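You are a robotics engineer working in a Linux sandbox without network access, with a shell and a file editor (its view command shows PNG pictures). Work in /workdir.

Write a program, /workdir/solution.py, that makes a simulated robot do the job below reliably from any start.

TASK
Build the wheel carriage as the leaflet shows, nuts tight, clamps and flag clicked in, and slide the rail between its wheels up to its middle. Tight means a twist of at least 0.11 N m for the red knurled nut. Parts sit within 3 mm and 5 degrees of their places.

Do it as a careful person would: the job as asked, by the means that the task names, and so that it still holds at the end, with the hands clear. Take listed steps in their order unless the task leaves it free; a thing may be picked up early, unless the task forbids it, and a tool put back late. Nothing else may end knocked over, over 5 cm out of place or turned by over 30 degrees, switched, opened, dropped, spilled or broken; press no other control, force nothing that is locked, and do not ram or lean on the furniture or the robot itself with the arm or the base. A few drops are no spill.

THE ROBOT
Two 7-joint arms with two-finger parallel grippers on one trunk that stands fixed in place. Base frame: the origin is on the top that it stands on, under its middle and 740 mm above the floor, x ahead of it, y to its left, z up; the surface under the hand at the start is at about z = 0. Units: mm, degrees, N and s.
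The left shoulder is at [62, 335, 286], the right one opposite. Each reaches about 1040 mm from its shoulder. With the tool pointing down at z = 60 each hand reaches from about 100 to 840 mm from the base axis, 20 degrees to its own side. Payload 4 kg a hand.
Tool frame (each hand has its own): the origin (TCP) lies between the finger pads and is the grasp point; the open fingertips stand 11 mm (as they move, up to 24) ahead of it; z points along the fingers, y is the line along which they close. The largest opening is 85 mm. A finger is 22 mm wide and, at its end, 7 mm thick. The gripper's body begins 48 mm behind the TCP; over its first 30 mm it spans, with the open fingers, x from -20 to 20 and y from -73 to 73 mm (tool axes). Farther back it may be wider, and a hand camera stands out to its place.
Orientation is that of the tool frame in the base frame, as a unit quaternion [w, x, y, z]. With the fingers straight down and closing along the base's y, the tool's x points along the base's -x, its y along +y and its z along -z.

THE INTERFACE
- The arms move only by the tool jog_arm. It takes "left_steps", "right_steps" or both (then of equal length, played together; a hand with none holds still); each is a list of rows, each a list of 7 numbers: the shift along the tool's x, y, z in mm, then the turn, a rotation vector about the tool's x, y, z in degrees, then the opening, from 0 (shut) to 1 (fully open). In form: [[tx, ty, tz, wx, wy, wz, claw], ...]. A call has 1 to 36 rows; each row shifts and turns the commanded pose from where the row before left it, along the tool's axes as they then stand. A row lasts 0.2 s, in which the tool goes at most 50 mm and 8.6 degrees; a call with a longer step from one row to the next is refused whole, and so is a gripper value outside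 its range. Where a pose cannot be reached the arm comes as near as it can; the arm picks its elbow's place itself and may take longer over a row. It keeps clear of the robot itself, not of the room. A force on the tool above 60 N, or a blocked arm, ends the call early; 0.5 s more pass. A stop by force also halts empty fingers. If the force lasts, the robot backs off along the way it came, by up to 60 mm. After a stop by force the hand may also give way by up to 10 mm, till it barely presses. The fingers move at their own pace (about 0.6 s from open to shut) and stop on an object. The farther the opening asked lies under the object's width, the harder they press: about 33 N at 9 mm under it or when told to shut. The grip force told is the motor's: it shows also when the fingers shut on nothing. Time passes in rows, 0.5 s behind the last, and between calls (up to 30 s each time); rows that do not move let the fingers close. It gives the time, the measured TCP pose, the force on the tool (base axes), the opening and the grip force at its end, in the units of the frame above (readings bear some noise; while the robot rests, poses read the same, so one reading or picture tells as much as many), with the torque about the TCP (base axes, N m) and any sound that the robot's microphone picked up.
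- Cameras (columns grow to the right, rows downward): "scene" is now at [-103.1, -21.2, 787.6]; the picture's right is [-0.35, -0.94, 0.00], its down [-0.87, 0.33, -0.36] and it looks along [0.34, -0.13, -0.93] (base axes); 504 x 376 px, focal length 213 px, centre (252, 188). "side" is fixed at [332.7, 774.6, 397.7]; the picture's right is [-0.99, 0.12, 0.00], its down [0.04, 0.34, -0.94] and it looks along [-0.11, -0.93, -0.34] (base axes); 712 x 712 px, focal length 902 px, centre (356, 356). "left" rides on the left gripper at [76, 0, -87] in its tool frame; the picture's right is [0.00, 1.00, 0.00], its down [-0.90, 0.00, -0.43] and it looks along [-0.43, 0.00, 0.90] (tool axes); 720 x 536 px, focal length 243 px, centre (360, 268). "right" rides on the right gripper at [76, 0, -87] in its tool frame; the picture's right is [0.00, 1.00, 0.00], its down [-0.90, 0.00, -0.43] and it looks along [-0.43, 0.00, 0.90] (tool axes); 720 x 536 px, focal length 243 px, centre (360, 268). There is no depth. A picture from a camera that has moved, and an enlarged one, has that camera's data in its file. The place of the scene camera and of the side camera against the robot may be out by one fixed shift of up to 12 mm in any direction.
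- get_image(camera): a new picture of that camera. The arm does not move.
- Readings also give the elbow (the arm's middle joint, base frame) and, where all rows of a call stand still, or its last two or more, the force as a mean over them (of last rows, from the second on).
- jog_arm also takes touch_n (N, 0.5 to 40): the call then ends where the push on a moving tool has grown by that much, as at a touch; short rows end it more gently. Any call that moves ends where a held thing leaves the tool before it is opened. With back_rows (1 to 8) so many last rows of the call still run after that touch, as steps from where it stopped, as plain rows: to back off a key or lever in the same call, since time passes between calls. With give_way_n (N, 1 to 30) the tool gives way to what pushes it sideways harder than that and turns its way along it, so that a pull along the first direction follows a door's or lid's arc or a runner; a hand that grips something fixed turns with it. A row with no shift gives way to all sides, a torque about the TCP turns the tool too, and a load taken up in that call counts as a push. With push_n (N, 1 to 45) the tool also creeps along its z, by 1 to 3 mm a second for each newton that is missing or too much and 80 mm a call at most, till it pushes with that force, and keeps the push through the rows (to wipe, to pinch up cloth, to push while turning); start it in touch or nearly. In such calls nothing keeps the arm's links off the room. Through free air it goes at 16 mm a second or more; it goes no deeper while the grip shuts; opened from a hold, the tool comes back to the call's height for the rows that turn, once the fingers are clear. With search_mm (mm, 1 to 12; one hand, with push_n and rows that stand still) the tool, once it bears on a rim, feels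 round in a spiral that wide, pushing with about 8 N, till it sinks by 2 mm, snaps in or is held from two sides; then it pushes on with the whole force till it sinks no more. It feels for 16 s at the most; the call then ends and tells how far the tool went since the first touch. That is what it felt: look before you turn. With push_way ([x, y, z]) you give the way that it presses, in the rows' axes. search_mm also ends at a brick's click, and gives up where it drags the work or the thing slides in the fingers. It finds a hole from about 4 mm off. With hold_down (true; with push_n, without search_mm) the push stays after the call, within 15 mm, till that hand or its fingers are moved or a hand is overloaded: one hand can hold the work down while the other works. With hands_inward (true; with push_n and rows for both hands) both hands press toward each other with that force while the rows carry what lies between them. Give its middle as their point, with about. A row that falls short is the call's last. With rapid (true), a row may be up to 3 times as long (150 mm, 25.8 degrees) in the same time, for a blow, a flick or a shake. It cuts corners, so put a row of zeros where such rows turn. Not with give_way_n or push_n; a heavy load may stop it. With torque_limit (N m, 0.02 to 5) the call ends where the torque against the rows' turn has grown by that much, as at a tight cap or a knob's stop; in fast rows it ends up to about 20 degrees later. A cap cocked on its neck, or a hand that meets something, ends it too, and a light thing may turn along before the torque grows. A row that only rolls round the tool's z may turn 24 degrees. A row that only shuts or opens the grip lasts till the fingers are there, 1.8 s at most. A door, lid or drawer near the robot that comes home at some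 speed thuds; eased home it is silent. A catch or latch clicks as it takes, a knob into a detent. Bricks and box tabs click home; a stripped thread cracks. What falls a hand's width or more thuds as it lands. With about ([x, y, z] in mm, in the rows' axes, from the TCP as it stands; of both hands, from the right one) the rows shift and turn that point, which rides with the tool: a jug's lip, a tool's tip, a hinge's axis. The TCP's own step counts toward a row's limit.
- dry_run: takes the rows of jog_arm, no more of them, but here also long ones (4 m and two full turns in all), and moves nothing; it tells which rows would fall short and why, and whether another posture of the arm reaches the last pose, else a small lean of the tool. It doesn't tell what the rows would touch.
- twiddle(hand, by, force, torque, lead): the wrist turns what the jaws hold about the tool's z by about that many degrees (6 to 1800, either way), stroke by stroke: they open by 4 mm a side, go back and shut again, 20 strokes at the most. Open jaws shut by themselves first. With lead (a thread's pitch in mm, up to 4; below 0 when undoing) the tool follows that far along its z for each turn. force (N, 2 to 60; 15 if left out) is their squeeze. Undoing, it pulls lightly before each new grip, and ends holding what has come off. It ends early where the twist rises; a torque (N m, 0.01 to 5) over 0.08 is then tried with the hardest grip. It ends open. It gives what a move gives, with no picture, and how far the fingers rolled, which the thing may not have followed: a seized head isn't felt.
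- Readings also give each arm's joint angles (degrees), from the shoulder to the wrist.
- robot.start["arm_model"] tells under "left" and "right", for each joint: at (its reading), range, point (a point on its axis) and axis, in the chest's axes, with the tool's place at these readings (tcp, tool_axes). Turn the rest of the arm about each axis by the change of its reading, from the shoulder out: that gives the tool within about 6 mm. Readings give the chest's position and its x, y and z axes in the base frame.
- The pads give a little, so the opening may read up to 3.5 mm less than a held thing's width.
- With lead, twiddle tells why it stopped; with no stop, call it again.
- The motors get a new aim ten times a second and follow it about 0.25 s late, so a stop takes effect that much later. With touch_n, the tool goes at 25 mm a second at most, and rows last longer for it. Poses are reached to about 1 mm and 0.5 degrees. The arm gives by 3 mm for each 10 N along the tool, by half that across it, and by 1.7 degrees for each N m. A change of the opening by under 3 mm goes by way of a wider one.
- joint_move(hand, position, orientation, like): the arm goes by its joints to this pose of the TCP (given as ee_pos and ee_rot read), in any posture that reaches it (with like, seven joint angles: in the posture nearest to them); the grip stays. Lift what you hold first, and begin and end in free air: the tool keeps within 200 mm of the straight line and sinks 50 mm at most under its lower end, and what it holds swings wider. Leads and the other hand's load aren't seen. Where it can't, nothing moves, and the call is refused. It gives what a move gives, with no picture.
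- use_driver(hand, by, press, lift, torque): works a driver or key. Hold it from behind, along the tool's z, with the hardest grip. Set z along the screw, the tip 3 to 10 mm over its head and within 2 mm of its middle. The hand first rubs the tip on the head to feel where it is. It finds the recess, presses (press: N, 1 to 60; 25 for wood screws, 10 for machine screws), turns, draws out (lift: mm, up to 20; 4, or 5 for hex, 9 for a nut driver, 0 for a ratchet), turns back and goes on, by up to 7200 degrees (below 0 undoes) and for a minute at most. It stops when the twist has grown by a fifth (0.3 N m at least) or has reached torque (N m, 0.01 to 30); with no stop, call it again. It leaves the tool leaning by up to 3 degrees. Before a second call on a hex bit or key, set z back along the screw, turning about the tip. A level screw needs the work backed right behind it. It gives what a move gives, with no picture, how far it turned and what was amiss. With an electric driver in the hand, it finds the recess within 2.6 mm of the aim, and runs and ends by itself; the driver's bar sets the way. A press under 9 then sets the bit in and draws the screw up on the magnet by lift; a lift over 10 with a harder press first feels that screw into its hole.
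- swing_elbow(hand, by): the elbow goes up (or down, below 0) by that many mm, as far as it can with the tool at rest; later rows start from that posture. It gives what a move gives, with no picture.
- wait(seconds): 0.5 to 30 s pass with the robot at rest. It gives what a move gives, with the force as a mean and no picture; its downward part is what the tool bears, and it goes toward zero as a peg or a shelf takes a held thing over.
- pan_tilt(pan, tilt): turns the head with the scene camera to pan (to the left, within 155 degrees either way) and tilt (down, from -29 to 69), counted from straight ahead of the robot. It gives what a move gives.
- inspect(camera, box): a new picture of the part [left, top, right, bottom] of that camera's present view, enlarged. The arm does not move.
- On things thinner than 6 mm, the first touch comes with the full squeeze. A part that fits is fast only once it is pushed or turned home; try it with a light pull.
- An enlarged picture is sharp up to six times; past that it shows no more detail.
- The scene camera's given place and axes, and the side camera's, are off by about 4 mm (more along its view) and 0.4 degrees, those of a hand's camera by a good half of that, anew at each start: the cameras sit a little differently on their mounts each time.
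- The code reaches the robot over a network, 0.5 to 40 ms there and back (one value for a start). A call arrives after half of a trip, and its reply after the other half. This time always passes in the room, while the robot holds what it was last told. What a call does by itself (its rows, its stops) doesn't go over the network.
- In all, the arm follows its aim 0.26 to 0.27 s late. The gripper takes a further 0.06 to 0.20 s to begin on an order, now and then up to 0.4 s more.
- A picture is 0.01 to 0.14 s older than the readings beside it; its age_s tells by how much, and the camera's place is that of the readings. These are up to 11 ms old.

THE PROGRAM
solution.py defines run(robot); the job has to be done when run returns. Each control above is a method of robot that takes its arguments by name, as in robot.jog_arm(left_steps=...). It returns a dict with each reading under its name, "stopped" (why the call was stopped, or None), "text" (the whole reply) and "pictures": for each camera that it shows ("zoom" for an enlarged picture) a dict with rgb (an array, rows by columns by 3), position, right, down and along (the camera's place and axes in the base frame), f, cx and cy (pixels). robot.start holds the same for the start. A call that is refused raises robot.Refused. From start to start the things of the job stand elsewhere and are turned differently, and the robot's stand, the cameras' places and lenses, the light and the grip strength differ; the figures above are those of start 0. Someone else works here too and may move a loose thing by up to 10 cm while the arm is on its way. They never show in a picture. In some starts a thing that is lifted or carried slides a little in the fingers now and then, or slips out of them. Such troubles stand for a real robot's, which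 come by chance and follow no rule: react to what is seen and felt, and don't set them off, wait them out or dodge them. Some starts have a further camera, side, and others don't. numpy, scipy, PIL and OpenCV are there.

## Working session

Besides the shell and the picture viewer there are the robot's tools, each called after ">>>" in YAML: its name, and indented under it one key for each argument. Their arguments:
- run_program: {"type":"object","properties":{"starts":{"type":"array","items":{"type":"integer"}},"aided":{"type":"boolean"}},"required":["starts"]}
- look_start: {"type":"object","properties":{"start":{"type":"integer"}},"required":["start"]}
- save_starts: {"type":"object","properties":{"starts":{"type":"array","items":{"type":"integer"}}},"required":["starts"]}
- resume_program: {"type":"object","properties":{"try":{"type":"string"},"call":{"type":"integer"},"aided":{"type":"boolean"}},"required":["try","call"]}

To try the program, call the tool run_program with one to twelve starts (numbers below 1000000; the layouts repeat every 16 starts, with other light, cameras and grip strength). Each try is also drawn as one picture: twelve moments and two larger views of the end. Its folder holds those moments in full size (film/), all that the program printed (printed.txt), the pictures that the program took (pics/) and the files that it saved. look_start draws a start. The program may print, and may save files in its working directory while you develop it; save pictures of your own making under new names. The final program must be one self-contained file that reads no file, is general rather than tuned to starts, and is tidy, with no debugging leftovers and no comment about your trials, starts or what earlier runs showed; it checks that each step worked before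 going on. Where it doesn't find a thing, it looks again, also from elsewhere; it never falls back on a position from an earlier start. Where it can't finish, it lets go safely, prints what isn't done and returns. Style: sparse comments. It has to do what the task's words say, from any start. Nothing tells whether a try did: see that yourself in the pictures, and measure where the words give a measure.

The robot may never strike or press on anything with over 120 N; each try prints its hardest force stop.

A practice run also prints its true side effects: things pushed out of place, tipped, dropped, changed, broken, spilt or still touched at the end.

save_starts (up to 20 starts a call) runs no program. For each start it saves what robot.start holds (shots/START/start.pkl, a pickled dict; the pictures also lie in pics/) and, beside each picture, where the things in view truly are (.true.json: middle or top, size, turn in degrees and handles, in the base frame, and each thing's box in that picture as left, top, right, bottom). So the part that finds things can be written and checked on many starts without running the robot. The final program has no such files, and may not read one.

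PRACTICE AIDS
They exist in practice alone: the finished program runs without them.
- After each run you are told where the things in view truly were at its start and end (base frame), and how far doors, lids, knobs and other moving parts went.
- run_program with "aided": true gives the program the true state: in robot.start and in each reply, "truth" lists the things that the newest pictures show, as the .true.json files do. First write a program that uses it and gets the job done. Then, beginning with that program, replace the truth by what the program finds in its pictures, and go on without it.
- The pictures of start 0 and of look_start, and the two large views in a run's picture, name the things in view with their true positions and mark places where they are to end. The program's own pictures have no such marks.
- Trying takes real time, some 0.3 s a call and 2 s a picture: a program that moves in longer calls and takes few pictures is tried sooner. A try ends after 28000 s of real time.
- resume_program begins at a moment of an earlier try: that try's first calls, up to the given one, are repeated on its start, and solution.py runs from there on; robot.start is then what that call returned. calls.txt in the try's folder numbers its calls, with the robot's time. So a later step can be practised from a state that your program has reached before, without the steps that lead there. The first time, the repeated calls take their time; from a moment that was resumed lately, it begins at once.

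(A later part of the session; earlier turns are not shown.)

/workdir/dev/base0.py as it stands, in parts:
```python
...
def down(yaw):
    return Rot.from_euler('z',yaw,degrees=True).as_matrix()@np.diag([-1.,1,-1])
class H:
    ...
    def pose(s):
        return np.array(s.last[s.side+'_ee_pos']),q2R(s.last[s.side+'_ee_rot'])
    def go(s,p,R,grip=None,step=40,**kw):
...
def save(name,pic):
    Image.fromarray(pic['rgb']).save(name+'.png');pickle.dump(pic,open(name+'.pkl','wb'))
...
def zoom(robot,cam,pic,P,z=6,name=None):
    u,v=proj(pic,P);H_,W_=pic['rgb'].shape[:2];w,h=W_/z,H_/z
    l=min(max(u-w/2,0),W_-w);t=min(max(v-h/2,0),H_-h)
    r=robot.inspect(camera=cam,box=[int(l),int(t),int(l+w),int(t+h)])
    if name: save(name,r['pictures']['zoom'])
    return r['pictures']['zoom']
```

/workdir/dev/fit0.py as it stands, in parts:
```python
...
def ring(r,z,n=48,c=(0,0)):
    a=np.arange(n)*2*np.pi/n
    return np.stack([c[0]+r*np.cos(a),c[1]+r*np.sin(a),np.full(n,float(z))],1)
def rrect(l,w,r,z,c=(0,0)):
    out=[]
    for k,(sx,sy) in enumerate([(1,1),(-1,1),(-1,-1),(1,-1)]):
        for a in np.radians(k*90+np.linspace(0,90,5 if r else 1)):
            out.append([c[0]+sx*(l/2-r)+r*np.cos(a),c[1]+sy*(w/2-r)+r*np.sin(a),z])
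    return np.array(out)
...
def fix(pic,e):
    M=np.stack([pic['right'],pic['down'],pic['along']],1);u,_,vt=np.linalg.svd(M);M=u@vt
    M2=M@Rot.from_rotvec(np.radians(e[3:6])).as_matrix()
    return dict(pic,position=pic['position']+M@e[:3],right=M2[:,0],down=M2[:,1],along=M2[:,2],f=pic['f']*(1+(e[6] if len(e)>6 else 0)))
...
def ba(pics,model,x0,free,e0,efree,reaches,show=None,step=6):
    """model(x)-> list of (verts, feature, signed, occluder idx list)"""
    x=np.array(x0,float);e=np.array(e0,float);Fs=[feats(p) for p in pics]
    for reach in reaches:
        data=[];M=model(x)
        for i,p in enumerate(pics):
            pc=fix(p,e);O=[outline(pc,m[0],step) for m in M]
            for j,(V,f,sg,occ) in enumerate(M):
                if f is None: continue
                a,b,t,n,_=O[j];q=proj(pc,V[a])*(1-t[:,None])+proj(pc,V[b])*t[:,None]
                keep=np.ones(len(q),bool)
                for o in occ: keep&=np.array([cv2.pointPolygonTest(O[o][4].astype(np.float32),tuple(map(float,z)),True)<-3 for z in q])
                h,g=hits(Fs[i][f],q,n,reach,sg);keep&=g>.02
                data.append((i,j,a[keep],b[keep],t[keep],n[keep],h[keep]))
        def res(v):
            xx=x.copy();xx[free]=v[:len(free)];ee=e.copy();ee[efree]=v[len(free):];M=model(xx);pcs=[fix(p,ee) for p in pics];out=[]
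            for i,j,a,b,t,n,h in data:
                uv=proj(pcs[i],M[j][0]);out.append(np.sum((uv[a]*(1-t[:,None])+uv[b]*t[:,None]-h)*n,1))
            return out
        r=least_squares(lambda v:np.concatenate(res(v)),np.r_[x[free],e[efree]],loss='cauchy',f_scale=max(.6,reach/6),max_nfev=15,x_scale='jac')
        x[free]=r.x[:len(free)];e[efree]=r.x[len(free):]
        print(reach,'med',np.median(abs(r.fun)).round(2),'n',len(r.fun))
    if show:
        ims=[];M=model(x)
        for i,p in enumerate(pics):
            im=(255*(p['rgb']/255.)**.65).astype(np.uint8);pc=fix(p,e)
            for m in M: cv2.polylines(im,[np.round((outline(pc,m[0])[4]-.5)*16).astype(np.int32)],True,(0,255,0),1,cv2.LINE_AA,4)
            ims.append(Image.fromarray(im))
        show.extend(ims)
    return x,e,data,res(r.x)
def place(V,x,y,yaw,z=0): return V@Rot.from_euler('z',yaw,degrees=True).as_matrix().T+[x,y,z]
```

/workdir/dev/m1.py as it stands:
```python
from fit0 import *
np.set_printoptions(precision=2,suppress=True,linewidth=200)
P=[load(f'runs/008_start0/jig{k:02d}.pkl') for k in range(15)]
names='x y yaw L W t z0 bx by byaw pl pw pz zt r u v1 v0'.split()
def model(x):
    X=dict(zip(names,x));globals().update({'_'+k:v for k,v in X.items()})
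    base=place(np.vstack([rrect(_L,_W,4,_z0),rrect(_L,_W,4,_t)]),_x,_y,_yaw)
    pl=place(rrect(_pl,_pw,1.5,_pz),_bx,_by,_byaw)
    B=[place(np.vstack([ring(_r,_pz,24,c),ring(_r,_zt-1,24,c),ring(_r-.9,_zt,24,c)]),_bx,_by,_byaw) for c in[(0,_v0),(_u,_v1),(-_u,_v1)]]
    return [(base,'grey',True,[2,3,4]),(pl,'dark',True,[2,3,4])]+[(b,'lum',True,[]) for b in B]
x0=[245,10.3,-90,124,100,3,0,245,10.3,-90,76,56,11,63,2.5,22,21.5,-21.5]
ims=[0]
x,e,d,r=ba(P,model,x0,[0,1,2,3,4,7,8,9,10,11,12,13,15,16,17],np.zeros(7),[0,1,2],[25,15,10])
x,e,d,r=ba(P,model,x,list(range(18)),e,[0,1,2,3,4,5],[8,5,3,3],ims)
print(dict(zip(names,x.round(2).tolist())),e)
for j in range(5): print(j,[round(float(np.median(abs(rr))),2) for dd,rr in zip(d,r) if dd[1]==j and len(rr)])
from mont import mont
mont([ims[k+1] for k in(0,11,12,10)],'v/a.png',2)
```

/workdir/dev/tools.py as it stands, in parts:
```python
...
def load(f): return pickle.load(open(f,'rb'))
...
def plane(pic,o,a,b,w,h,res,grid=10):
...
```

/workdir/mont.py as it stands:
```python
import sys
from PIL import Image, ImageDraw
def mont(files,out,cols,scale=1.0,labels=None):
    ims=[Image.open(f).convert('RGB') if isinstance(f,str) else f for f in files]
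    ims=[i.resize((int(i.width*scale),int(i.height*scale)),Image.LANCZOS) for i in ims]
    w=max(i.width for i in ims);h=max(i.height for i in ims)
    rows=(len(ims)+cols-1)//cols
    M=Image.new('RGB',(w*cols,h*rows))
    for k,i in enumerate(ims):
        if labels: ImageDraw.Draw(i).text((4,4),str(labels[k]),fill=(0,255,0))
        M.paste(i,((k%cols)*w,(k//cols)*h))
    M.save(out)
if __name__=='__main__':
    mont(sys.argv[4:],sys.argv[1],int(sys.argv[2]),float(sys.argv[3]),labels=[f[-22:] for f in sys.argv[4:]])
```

View /workdir/v/a.png

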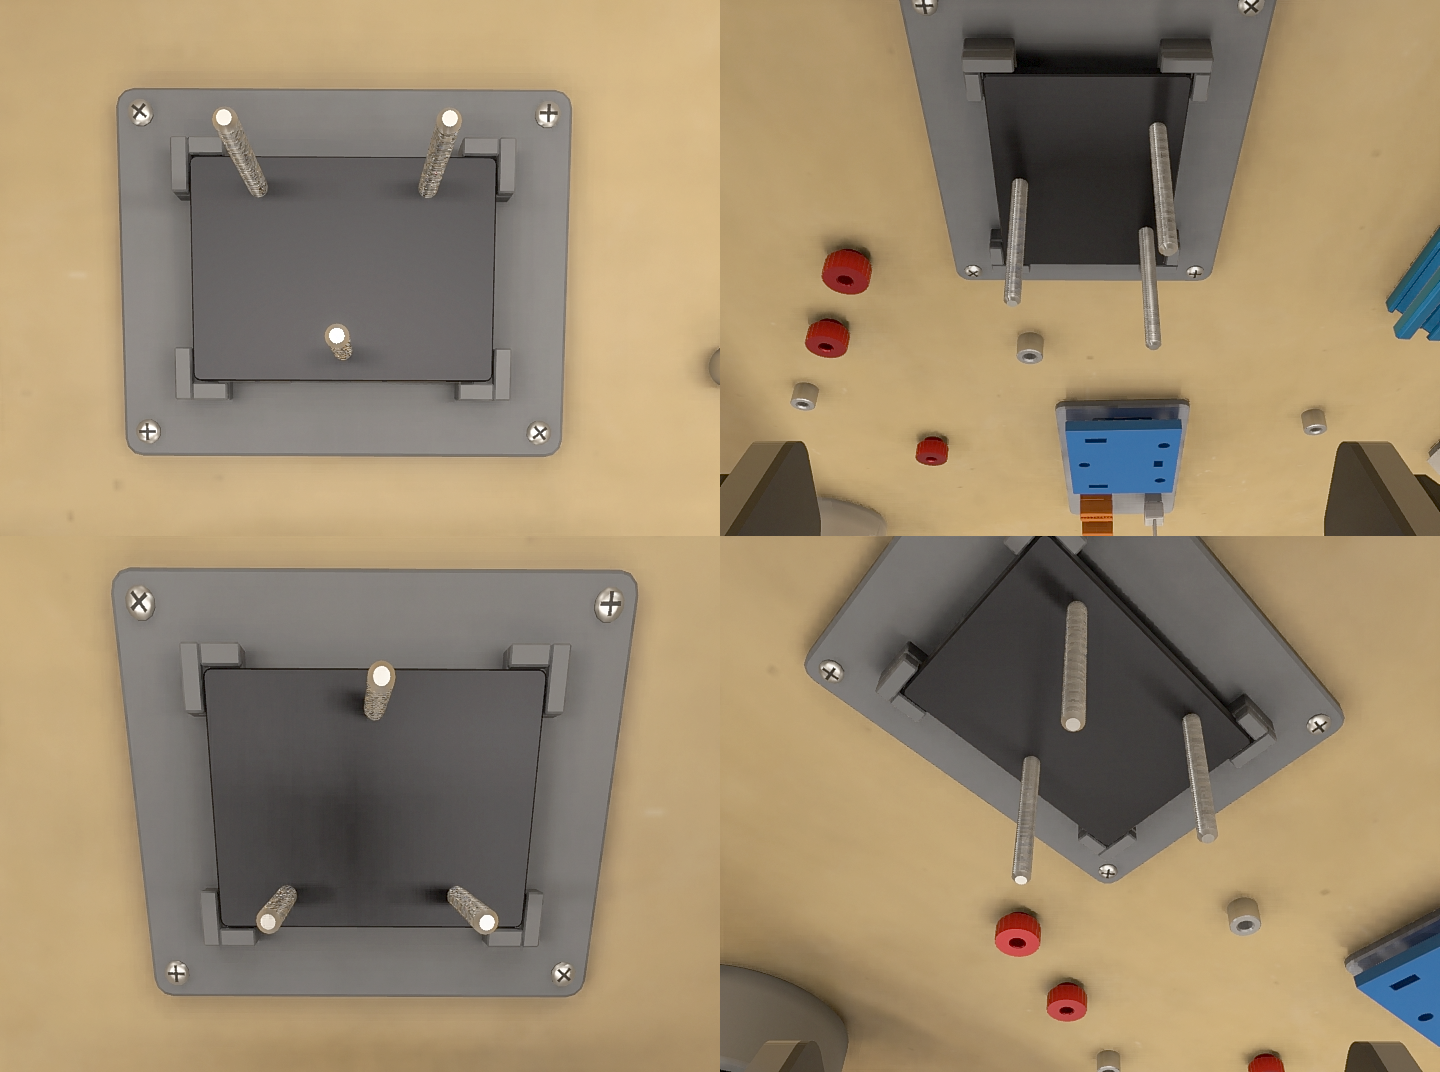

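```bash
cd /workdir; echo $PYTHONPATH; time python3 dev/m1.py
```

```text
25 med 0.73 n 6953
15 med 0.64 n 7008
10 med 0.63 n 7033
8 med 0.47 n 7026
5 med 0.45 n 6999
3 med 0.43 n 6931
3 med 0.43 n 6937
{'x': 244.72, 'y': 9.77, 'yaw': -90.2, 'L': 123.39, 'W': 99.29, 't': 5.19, 'z0': 1.79, 'bx': 244.73, 'by': 9.83, 'byaw': -90.16, 'pl': 80.05, 'pw': 58.0, 'pz': 15.83, 'zt': 63.98, 'r': 2.45, 'u': 21.98, 'v1': 20.86, 'v0': -20.89} [ 0.65  1.81  0.77 -0.11 -0.06  0.17  0.  ]
0 [0.41, 0.52, 0.44, 0.31, 0.16, 0.55, 0.62, 0.38, 0.3, 0.11, 0.65, 0.32, 0.28, 0.41, 0.24]
1 [0.78, 0.59, 0.23, 0.44, 0.43, 0.55, 0.33, 0.53, 0.78, 0.28, 0.46, 0.59, 0.3, 0.2, 0.88]
2 [0.54, 0.58, 0.36, 0.44, 0.23, 0.54, 0.32, 1.09, 0.59, 0.45, 1.22, 0.83, 0.32, 0.42, 0.33]
3 [0.55, 0.79, 0.28, 0.38, 0.24, 0.63, 0.51, 0.93, 0.71, 0.37, 1.21, 0.32, 1.08, 0.17, 2.02]
4 [1.23, 0.61, 0.24, 0.35, 0.28, 0.55, 0.62, 0.32, 0.64, 0.42, 0.69, 0.3, 0.4, 0.16, 2.11]
real	0m7.003s
user	0m9.166s
sys	0m0.445s
```

```bash
cd /workdir; cat > dev/m2.py <<'E'
from fit0 import *
from mont import mont
np.set_printoptions(precision=2,suppress=True,linewidth=200)
e=np.array([0.65,1.81,0.77,-0.11,-0.06,0.17,0])
D='runs/008_start0/'
P=[load(D+'plate_a.pkl'),load(D+'plate_b.pkl'),load('runs/004_start0/plate.pkl'),load(D+'jig12.pkl')]
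def model(x):
    X,Y,yaw,L,W,z1,z0,r,u,v1,v0,su,sv,sl,sw,fv,fl,fw=x
    M=[(place(np.vstack([rrect(L,W,0,z0),rrect(L,W,0,z1)]),X,Y,yaw),'blue',True,[])]
    for c in[(0,v0),(u,v1),(-u,v1)]: M.append((place(ring(r,z1,24,c),X,Y,yaw),'dark',False,[]))
    for c in[(su,sv),(-su,sv)]: M.append((place(rrect(sl,sw,0,z1,c),X,Y,yaw),'dark',False,[]))
    M.append((place(rrect(fl,fw,0,z1,(0,fv)),X,Y,yaw),'dark',False,[]))
    return M
x0=[267,-190,-87,80,58,21,15,3,22,20.9,-20.9,29,-13,5.5,12,19,8,5.5]
ims=[]
x,_,d,r=ba(P[:3],model,x0,[0,1,2,3,4,5,7,8,9,10,11,12,13,14,15,16,17],e,[],[15,10,6,4,3],ims,step=3)
print(dict(zip('X,Y,yaw,L,W,z1,z0,r,u,v1,v0,su,sv,sl,sw,fv,fl,fw'.split(','),x.round(2).tolist())))
a=Rot.from_euler('z',x[2],degrees=True).as_matrix()
out=[ims[0],plane(fix(load('runs/004_start0/tray.pkl'),e),[x[0],x[1],3]+a[:,0]*40,a[:,0],a[:,1],180,134,.25)]
out+=[plane(fix(load('runs/004_start0/clamps.pkl'),e),[x[0],x[1],26]+a[:,0]*80,a[:,0],a[:,1],90,67,.125,5),plane(fix(load(D+'flag_a.pkl'),e),[x[0],x[1],23]+a[:,0]*80,a[:,0],a[:,1],90,67,.125,5)]
mont(out,'v/a.png',2)
for n,c,f,rr,h in[('sp',(221,-101),'grey',6,10),('wheel',(302,150),'dark',12,10),('nut',(153,-44),'red',9,12)]:
    Q=[load(D+n+'_a.pkl'),load(D+n+'_b.pkl')]
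    def model(x):
        X,Y,r,z0,z1=x
        return [(place(np.vstack([ring(r,z0),ring(r,z1)]),X,Y,0),f,True,[])]
    x,_,d,r=ba(Q,model,[*c,rr,2,h-1],[0,1,2,3,4],e,[],[20,8,4],step=3);print(n,x)
E
python3 dev/m2.py | grep -v med
```

```text
{'X': 266.9, 'Y': -189.95, 'yaw': -87.5, 'L': 79.68, 'W': 57.76, 'z1': 21.23, 'z0': 15.0, 'r': 3.14, 'u': 22.0, 'v1': 20.86, 'v0': -20.81, 'su': 28.97, 'sv': -14.01, 'sl': 5.07, 'sw': 11.09, 'fv': 18.56, 'fl': 7.91, 'fw': 4.23}Traceback (most recent call last):
  File "/workdir/dev/m2.py", line 19, in <module>
    out=[ims[0],plane(fix(load('runs/004_start0/tray.pkl'),e),[x[0],x[1],3]+a[:,0]*40,a[:,0],a[:,1],180,134,.25)]
         ~~~^^^
IndexError: list index out of range
```

View /workdir/v/a.png

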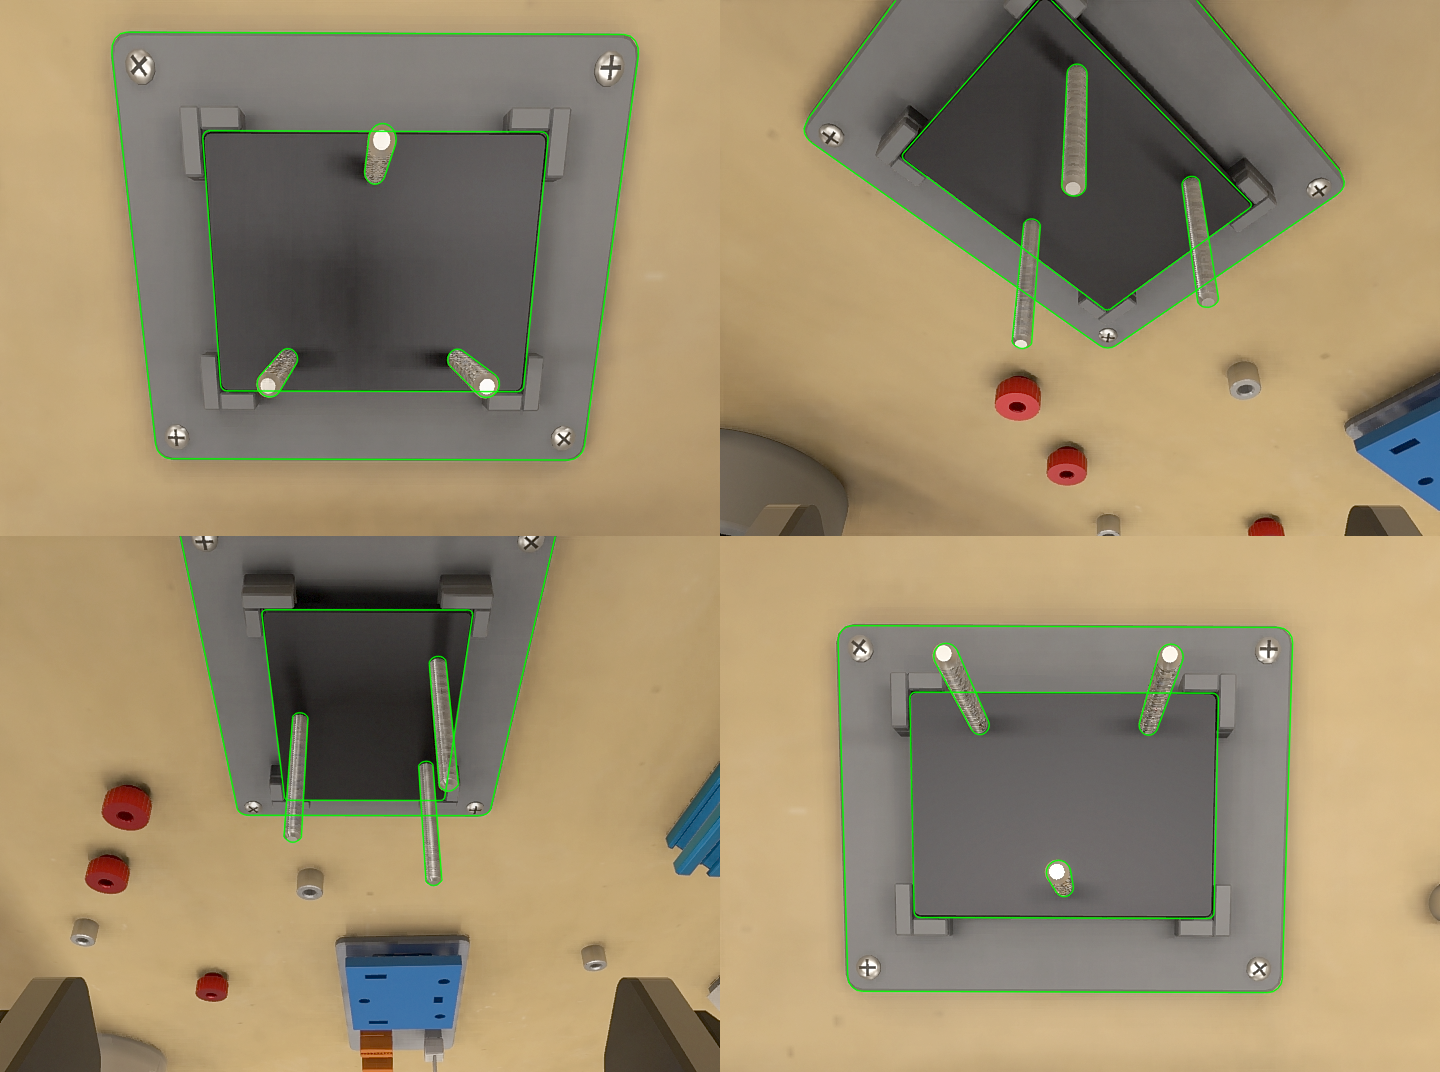

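```bash
cd /workdir
sed -i 's/    if show:/    if show is not None:/' dev/fit0.py; python3 dev/m2.py | grep -v med | tail -3; python3 - <<'E'
import sys;sys.path+=['dev']
from tools import *
from mont import mont
ims=[]
for s in range(16):
    d=pickle.load(open(f'shots/{s}/start.pkl','rb'))
    ims.append(plane(d['pictures']['scene'],[330,-100,0],[0,-1,0],[1,0,0],1700,1100,4.4,0))
mont(ims,'v/b.png',4,labels=range(16))
E
```

```text
sp [ 220.65 -100.94    5.61    0.1    10.11]
wheel [302.02 149.75  11.97   1.1    8.32]
nut [153. -44.   9.   2.  11.]
```

View /workdir/v/a.png

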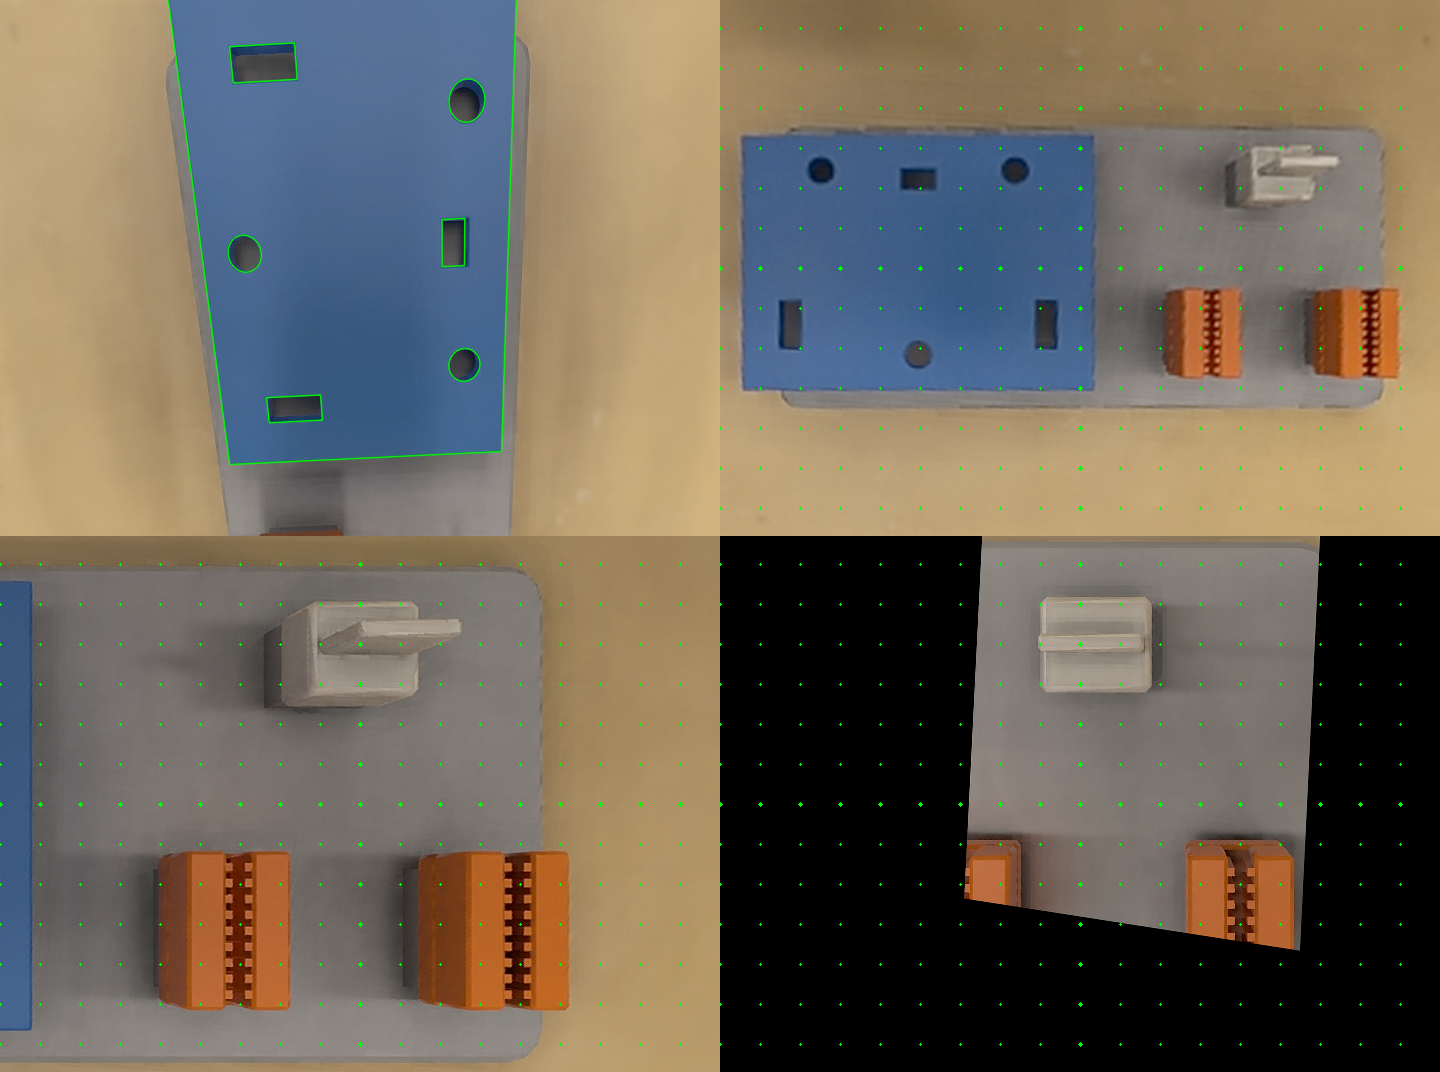

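View /workdir/v/b.png

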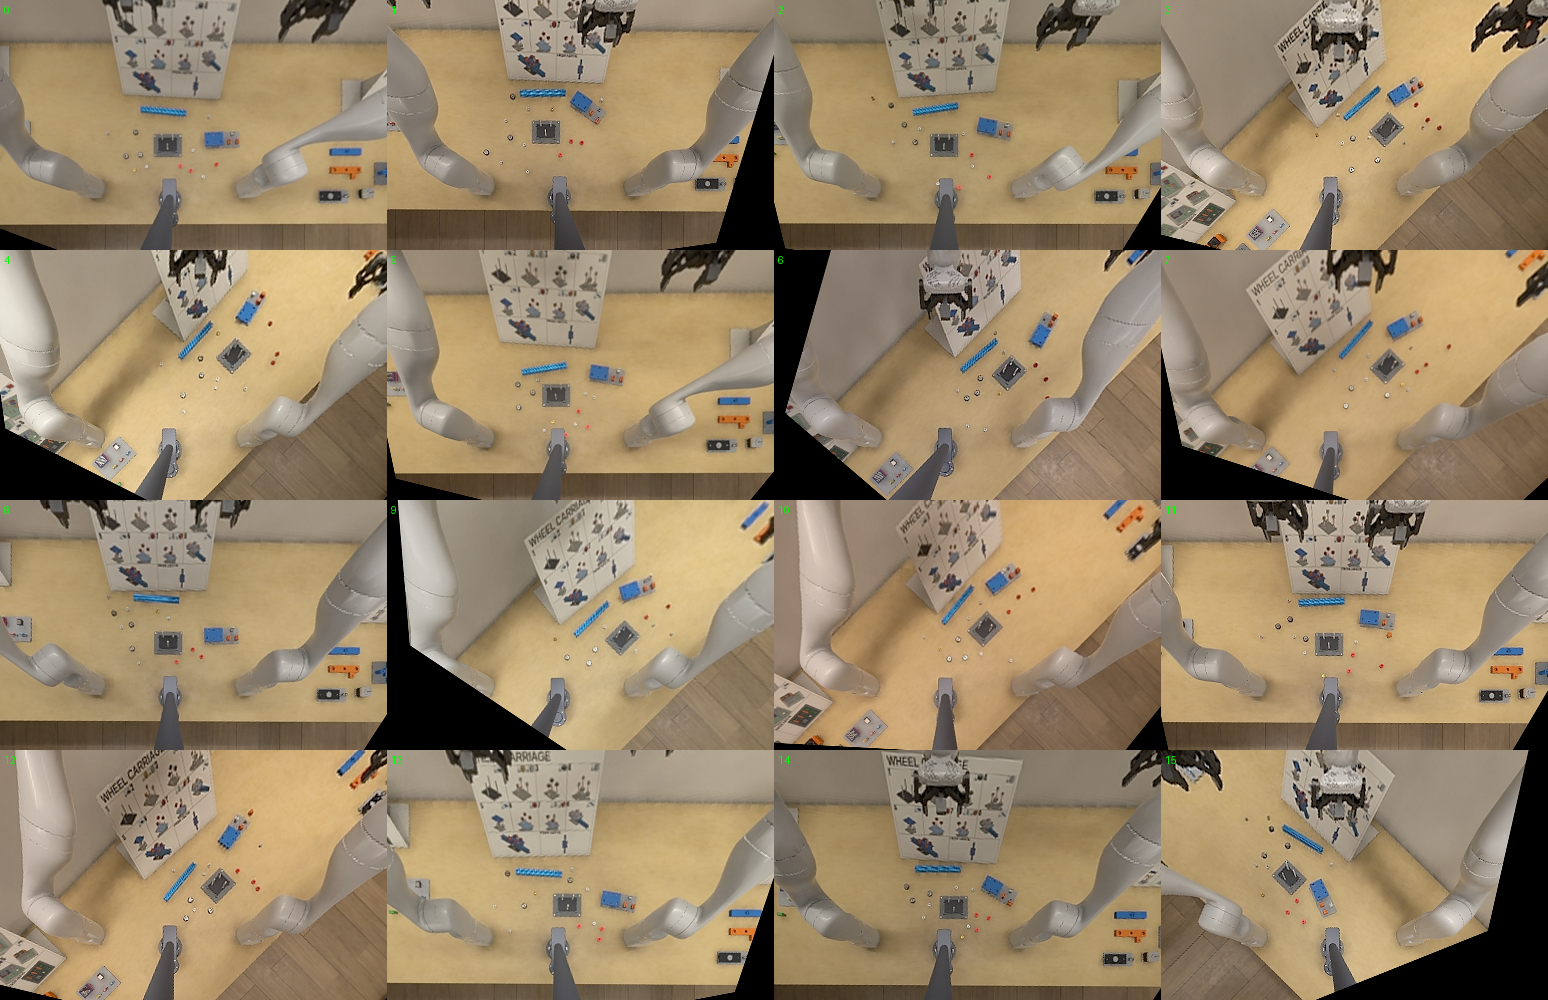

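```bash
cd /workdir
cat dev/base0.py - > solution.py <<'E'
def run(robot):
    L=H(robot,'left')
    side=robot.start['pictures']['side']
    for yaw,gs in [(-7,[1,.15]),(83,[1,.75,.35,.2,.12,0])]:
        for g in gs:
            L.go([300,300,280],down(yaw),g)
            L.last=robot.wait(seconds=1.5)
            z=zoom(robot,'side',side,[300,300,360],1.3)
            z['tcp'],z['R']=L.pose();z['w']=L.last['left_grip_width'];print(yaw,g,z['w'])
            save(f'g{yaw}_{g}',z)
    L.go([300,300,100],down(0),0)
    for g in [0,12/85,18/85,24/85,40/85,58/85,68/85,1]:
        L.go([300,400,45],down(0),g);L.last=robot.wait(seconds=1.5)
        for k in range(2):
            L.last=r=robot.jog_arm(left_steps=[[0,0,1.5,0,0,0,g]]*30,touch_n=4)
            print('touch',round(g*85),r['left_grip_width'],r['left_ee_pos'],r['left_ft_force'],r['stopped'],r['time_s'])
            L.last=r=robot.wait(seconds=.5);print('   ',r['left_ee_pos'],r['left_ft_force'])
            L.last=r=robot.jog_arm(left_steps=[[0,0,-10,0,0,0,g]]+[[0,0,0,0,0,0,g]]*3);print('   up',r['left_ee_pos'],r['left_ft_force'])
E
```

```text
(no output)
```

>>> run_program:
  starts: [0]

```text
start 0: the program ran to its end; ended at 151 s after 89 calls; force stops 0; side effects: none; picture: runs/009_start0/film.png
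truly, at the start (base frame, mm): round spacer middle [105.0, -145.0, 5.0], turned -13.0 degrees; guide wheel middle [204.0, 130.0, 5.0], turned 12.0 degrees; round spacer middle [368.0, -171.0, 5.0], turned -142.0 degrees; round spacer middle [150.0, 101.0, 5.0], turned -128.0 degrees; guide wheel middle [302.0, 150.0, 5.0], turned -77.0 degrees; round spacer middle [221.0, -101.0, 5.0], turned 37.0 degrees; guide wheel middle [197.0, 193.0, 5.0], turned -104.0 degrees; round spacer middle [298.0, 272.0, 5.0], turned -90.0 degrees; hex spacer middle [136.0, 154.0, 5.0], turned -16.0 degrees; top plate middle [267.0, -190.0, 18.0], turned -87.0 degrees; slotted rail middle [391.0, 28.0, 10.0], turned -95.0 degrees; red knurled nut middle [153.0, -44.0, 6.0], turned -106.0 degrees; red knurled nut middle [133.0, -90.0, 6.0], turned 38.0 degrees; red knurled nut middle [160.0, -203.0, 6.0], turned -102.0 degrees; belt clamp middle [254.0, -256.0, 16.0], turned -87.0 degrees; belt clamp middle [256.0, -291.0, 16.0], turned -87.0 degrees
truly, at the end (base frame, mm): round spacer middle [105.0, -145.0, 5.0], turned -13.0 degrees; guide wheel middle [204.0, 130.0, 5.0], turned 12.0 degrees; round spacer middle [368.0, -171.0, 5.0], turned -142.0 degrees; round spacer middle [150.0, 101.0, 5.0], turned -128.0 degrees; guide wheel middle [302.0, 150.0, 5.0], turned -77.0 degrees; round spacer middle [221.0, -101.0, 5.0], turned 37.0 degrees; guide wheel middle [197.0, 193.0, 5.0], turned -104.0 degrees; round spacer middle [298.0, 272.0, 5.0], turned -90.0 degrees; hex spacer middle [136.0, 154.0, 5.0], turned -16.0 degrees; top plate middle [267.0, -190.0, 18.0], turned -87.0 degrees; slotted rail middle [391.0, 28.0, 10.0], turned -95.0 degrees; red knurled nut middle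 [153.0, -44.0, 6.0], turned -106.0 degrees; red knurled nut middle [133.0, -90.0, 6.0], turned 38.0 degrees; red knurled nut middle [160.0, -203.0, 6.0], turned -102.0 degrees; belt clamp middle [254.0, -256.0, 16.0], turned -87.0 degrees; belt clamp middle [256.0, -291.0, 16.0], turned -87.0 degrees
 now lies on the row's line, as far along as the tool got 98.0
    [300.2, 400.2, 22.7] [0.2, 0.4, 0.1]
   up [300.2, 400.3, 32.4] [0.3, 0.4, -0.5]
touch 40 40.5 [299.5, 399.8, 22.5] [0.5, 0.3, 1.6] stopped in row 9 (left hand): the force on the tool changed by as much as was asked; the commanded pose now lies on the row's line, as far along as the tool got 102.8
    [299.5, 400.7, 22.5] [0.3, -0.2, 1.6]
   up [300.5, 400.5, 31.9] [0.2, 0.9, -0.6]
go 1 err [-1.1 -0.3 -0.1] [ 0.11 -0.23 -0.23] None t 106.4 pics [] 0.75
touch 58 57.9 [298.8, 399.5, 19.4] [0.4, -0.1, 1.6] stopped in row 20 (left hand): the force on the tool changed by as much as was asked; the commanded pose now lies on the row's line, as far along as the tool got 112.9
    [298.8, 399.5, 19.4] [-0.3, 1.1, 1.5]
   up [299.1, 400.1, 29.6] [0.0, 0.4, -0.1]
touch 58 57.9 [299.2, 399.8, 19.5] [0.7, 0.3, 1.2] stopped in row 9 (left hand): the force on the tool changed by as much as was asked; the commanded pose now lies on the row's line, as far along as the tool got 117.7
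    [299.2, 399.8, 19.5] [1.3, 0.0, 1.6]
   up [300.0, 400.0, 28.8] [-0.2, -0.2, -1.1]
go 1 err [ 0.2 -0.6  0.2] [-0.34  0.46  0.34] None t 121.3 pics [] 1.17
touch 68 67.9 [299.8, 399.9, 17.0] [0.1, -1.0, 1.1] stopped in row 22 (left hand): the force on the tool changed by as much as was asked; the commanded pose now lies on the row's line, as far along as the tool got 128.2
    [299.7, 400.0, 17.0] [0.3, -1.6, 1.4]
   up [299.0, 400.2, 26.9] [0.5, -0.2, -0.7]
touch 68 67.9 [299.2, 399.1, 17.1] [-0.2, -1.1, 1.1] stopped in row 9 (left hand): the force on the tool changed by as much as was asked; the commanded pose now lies on the row's line, as far along as the tool got 132.8
    [299.1, 399.3, 17.2] [-0.4, 0.6, 1.0]
   up [299.6, 398.8, 27.7] [0.1, -0.2, 0.2]
go 1 err [-0.9 -0.2 -0.5] [ 0.   -0.11 -0.23] None t 136.5 pics [] 1.21
touch 85 84.9 [299.6, 400.8, 10.8] [1.2, -0.1, 2.0] stopped in row 25 (left hand): the force on the tool changed by as much as was asked; the commanded pose now lies on the row's line, as far along as the tool got 144.0
    [299.6, 400.8, 10.8] [0.2, 0.2, 1.4]
   up [300.5, 400.3, 21.1] [0.6, 0.1, -0.7]
touch 85 85.1 [299.7, 400.7, 11.0] [0.3, 0.5, 1.0] stopped in row 8 (left hand): the force on the tool changed by as much as was asked; the commanded pose now lies on the row's line, as far along as the tool got 148.6
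    [299.7, 400.7, 11.0] [0.2, 0.1, 1.5]
   up [300.1, 401.7, 20.2] [0.4, -0.3, 0.4]
```

```bash
cd /workdir; d=$(ls -d runs/*_start0 | tail -1); grep -v "^go" $d/printed.txt | head -24 | cut -c1-200; python3 - $d <<'E'
import sys;sys.path+=['dev']
from tools import *
from mont import mont
ims=[]
for n in ['g-7_0.15','g83_1','g83_0.35','g83_0.12']:
    p=load(f'{sys.argv[1]}/{n}.pkl');R=p['R']
    a=R[:,0] if n[1]=='-' else R[:,1]
    ims.append(plane(p,p['tcp']+[0,0,80],a,[0,0,1],210 if n[1]=='-' else 160,240,.4,10))
W=sum(i.width for i in ims);M=Image.new('RGB',(W,600));x=0
for i in ims: M.paste(i,(x,0));x+=i.width
M.save('v/a.png')
E
```

```text
-7 1 85.4
-7 0.15 13.3
83 1 85.2
83 0.75 64.3
83 0.35 29.1
83 0.2 17.5
83 0.12 10.5
83 0 0.0
touch 0 0.0 [301.1, 401.6, 24.1] [0.3, -0.1, 1.7] stopped in row 16 (left hand): the force on the tool changed by as much as was asked; the commanded pose now lies on the row's line, as far along as t
    [301.1, 401.6, 24.1] [-0.7, -0.2, 1.0]
   up [300.8, 401.5, 34.1] [-0.6, 0.3, 0.0]
touch 0 0.0 [301.1, 401.8, 24.0] [0.5, -0.1, 0.9] stopped in row 9 (left hand): the force on the tool changed by as much as was asked; the commanded pose now lies on the row's line, as far along as th
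    [300.6, 400.8, 24.0] [0.2, -0.8, -0.2]
   up [301.9, 401.6, 34.0] [-0.7, 0.8, 0.0]
touch 12 12.1 [298.9, 399.3, 24.2] [-0.5, 0.0, 0.5] stopped in row 16 (left hand): the force on the tool changed by as much as was asked; the commanded pose now lies on the row's line, as far along as
    [298.9, 399.3, 24.3] [0.4, -0.5, 0.4]
   up [299.5, 398.4, 34.2] [0.7, -0.5, 0.1]
touch 12 12.1 [298.7, 399.8, 24.6] [-1.0, -0.1, -0.1] stopped in row 9 (left hand): the force on the tool changed by as much as was asked; the commanded pose now lies on the row's line, as far along a
    [298.8, 399.8, 24.6] [-1.1, 0.2, 0.7]
   up [298.5, 399.5, 33.8] [0.2, -0.8, 0.1]
touch 18 17.8 [301.2, 400.7, 24.3] [-0.4, -0.9, 0.0] stopped in row 16 (left hand): the force on the tool changed by as much as was asked; the commanded pose now lies on the row's line, as far along a
    [300.1, 401.2, 24.3] [-0.3, -0.2, 0.4]
   up [299.8, 400.6, 34.0] [0.2, 0.6, 0.1]
touch 18 17.8 [300.1, 399.4, 24.2] [0.3, -1.1, 0.7] stopped in row 9 (left hand): the force on the tool changed by as much as was asked; the commanded pose now lies on the row's line, as far along as 
```

View /workdir/v/a.png

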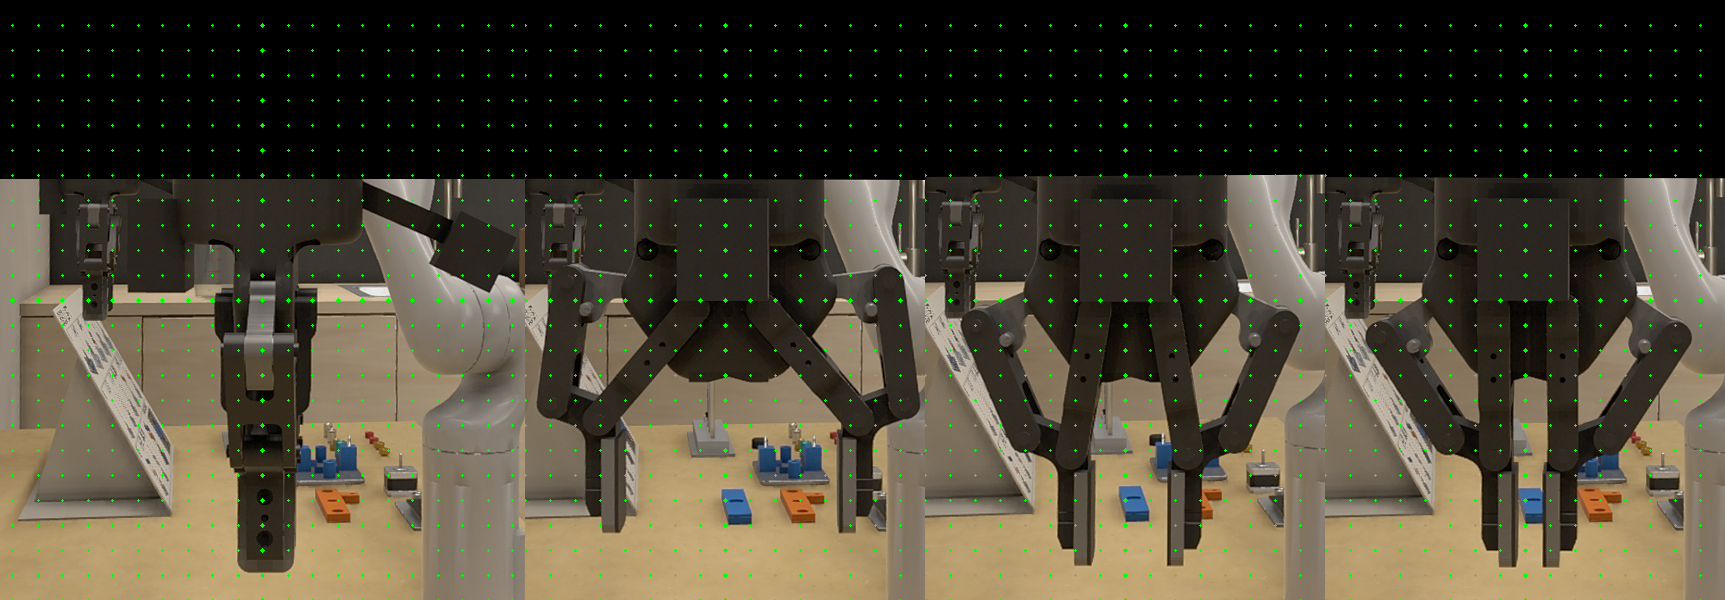

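```bash
cd /workdir
python3 - <<'E'
import pickle,numpy as np
from scipy.spatial.transform import Rotation as Rot
np.set_printoptions(precision=2,suppress=True,linewidth=200)
for s in range(0,16,2):
    d=pickle.load(open(f'shots/{s}/start.pkl','rb'));o=[]
    for side in('left','right'):
        p=d['pictures'][side];q=d[side+'_ee_rot'];R=Rot.from_quat([q[1],q[2],q[3],q[0]]).as_matrix()
        o+=[R.T@(p['position']-d[side+'_ee_pos']),R.T@p['along']*100,p['f']]
    print(s,*o,d['pictures']['scene']['position'],d['pictures']['scene']['rgb'].shape)
E
```

```text
0 [ 75.2  -0.6 -87. ] [-43.    -0.02  90.28] 243.4 [ 75.93   0.05 -87.35] [-42.94   0.01  90.32] 243.4 [-103.1  -21.2  787.6] (376, 504, 3)
2 [ 75.4   1.1 -87.1] [-42.95  -0.09  90.31] 243.4 [ 75.7   -0.35 -86.8 ] [-43.05  -0.    90.26] 243.4 [-97.7  -9.8 789.3] (376, 504, 3)
4 [ 75.9  -0.6 -87.5] [-42.95  -0.13  90.31] 243.4 [ 75.8   0.3 -87.2] [-43.05  -0.12  90.26] 243.4 [-92.2 -34.1 800.5] (376, 504, 3)
6 [ 74.7   0.4 -87. ] [-43.03  -0.09  90.27] 243.4 [ 76.     0.05 -87.2 ] [-43.09  -0.17  90.23] 243.4 [-112.2  -41.   789.2] (376, 504, 3)
8 [ 76.33   0.5  -87.15] [-43.07  -0.17  90.25] 243.4 [ 75.6    0.27 -87.4 ] [-43.11  -0.21  90.23] 243.4 [-92.7  -5.7 792.8] (376, 504, 3)
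10 [ 76.7   0.2 -87.1] [-42.92   0.14  90.32] 243.4 [ 75.7   0.1 -87.1] [-42.86   0.14  90.35] 243.4 [-81.8  -4.2 803. ] (376, 504, 3)
12 [ 76.5  -0.4 -87.2] [-42.92  -0.06  90.32] 243.4 [ 75.8   0.4 -87.3] [-42.95  -0.07  90.3 ] 243.4 [-92.2 -16.3 794.7] (376, 504, 3)
14 [ 75.1   0.2 -87.3] [-43.05   0.03  90.26] 243.4 [ 75.8  -0.1 -87.1] [-43.     0.04  90.28] 243.4 [-97.   -7.5 789.6] (376, 504, 3)
```

```bash
cd /workdir; python3 - <<'E'
import pickle,glob,numpy as np
from scipy.spatial.transform import Rotation as Rot
np.set_printoptions(precision=2,suppress=True,linewidth=200)
A=[];b=[]
for f in sorted(glob.glob('runs/008_start0/*.pkl')):
    p=pickle.load(open(f,'rb'));q=p['q'];R=Rot.from_quat([q[1],q[2],q[3],q[0]]).as_matrix()
    M=np.stack([p['right'],p['down'],p['along']],1);N=np.array([[0,-.9026,-.4305],[1,0,0],[0,-.4305,.9026]]);R2=M@N.T
    d=p['position']-p['tcp']
    A.append(np.hstack([R2,np.eye(3)]));b.append(d)
    if 'jig' in f or '_a' in f:print(f[16:-4],R2.T@d-[76,0,-87],d-R2@[76,0,-87],np.degrees(Rot.from_matrix(R.T@R2).as_rotvec()))
x=np.linalg.lstsq(np.vstack(A),np.concatenate(b),rcond=None)[0];print(x,(np.vstack(A)@x-np.concatenate(b)).std())
E
```

```text
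clamp_a [-0.29 -0.15 -0.02] [-0.15 -0.3   0.02] [ 0.07 -0.03 -0.03]
flag_a [-0.3  -0.55  0.21] [-0.56 -0.31 -0.22] [ 0.01 -0.06  0.05]
hex_a [-0.03 -0.07 -0.25] [-0.02 -0.07  0.25] [ 0.02  0.03 -0.14]
jig00 [-0.03 -0.17 -0.07] [ 0.02 -0.18  0.08] [ 0.06  0.02 -0.07]
jig01 [ 0.09  0.29 -0.3 ] [-0.08  0.3   0.3 ] [ 0.03  0.04 -0.05]
jig02 [-0.05 -0.32 -0.03] [-0.19 -0.26  0.03] [-0.06  0.04 -0.07]
jig03 [-0.43 -0.47 -0.09] [-0.47 -0.43  0.09] [ 0.03 -0.01 -0.05]
jig04 [-0.48 -0.08 -0.4 ] [-0.08 -0.49  0.38] [0.06 0.01 0.04]
jig05 [-0.41  0.19 -0.33] [-0.16 -0.42  0.32] [ 0.01  0.01 -0.06]
jig06 [-0.61  0.09 -0.11] [-0.61 -0.09  0.11] [ 0.02 -0.01 -0.11]
jig07 [-0.72  0.09 -0.32] [-0.72 -0.1   0.32] [ 0.03 -0.01 -0.01]
jig08 [-0.7   0.15 -0.19] [-0.55  0.45  0.2 ] [-0.03  0.03 -0.05]
jig09 [-0.34  0.15 -0.11] [-0.16  0.34  0.11] [-0.06  0.   -0.05]
jig10 [-0.21 -0.21 -0.22] [-0.27  0.19  0.14] [-0.01 -0.04  0.03]
jig11 [-0.33 -0.34 -0.17] [-0.42  0.08  0.3 ] [ 0.06 -0.08 -0.04]
jig12 [-0.41 -0.06 -0.33] [-0.06 -0.2   0.49] [-0.02  0.03 -0.07]
jig13 [-0.25 -0.21 -0.09] [ 0.04 -0.35 -0.02] [-0.02  0.05 -0.01]
jig14 [-0.03  0.   -0.27] [-0.07  0.    0.27] [ 0.06  0.08 -0.03]
nut_a [-0.38 -0.03 -0.16] [ 0.25 -0.3   0.17] [ 0.04  0.04 -0.04]
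plate_a [-0.27 -0.17 -0.38] [-0.17 -0.26  0.39] [-0.02 -0.12 -0.05]
sp_a [ 0.05 -0.12  0.09] [-0.11 -0.05 -0.1 ] [ 0.06  0.01 -0.02]
wheel_a [-0.13 -0.31 -0.29] [-0.12 -0.31  0.29] [ 0.05  0.05 -0.04]
[ 75.69   0.02 -87.22  -0.26   0.01  -0.02] 0.1686790224087021
```

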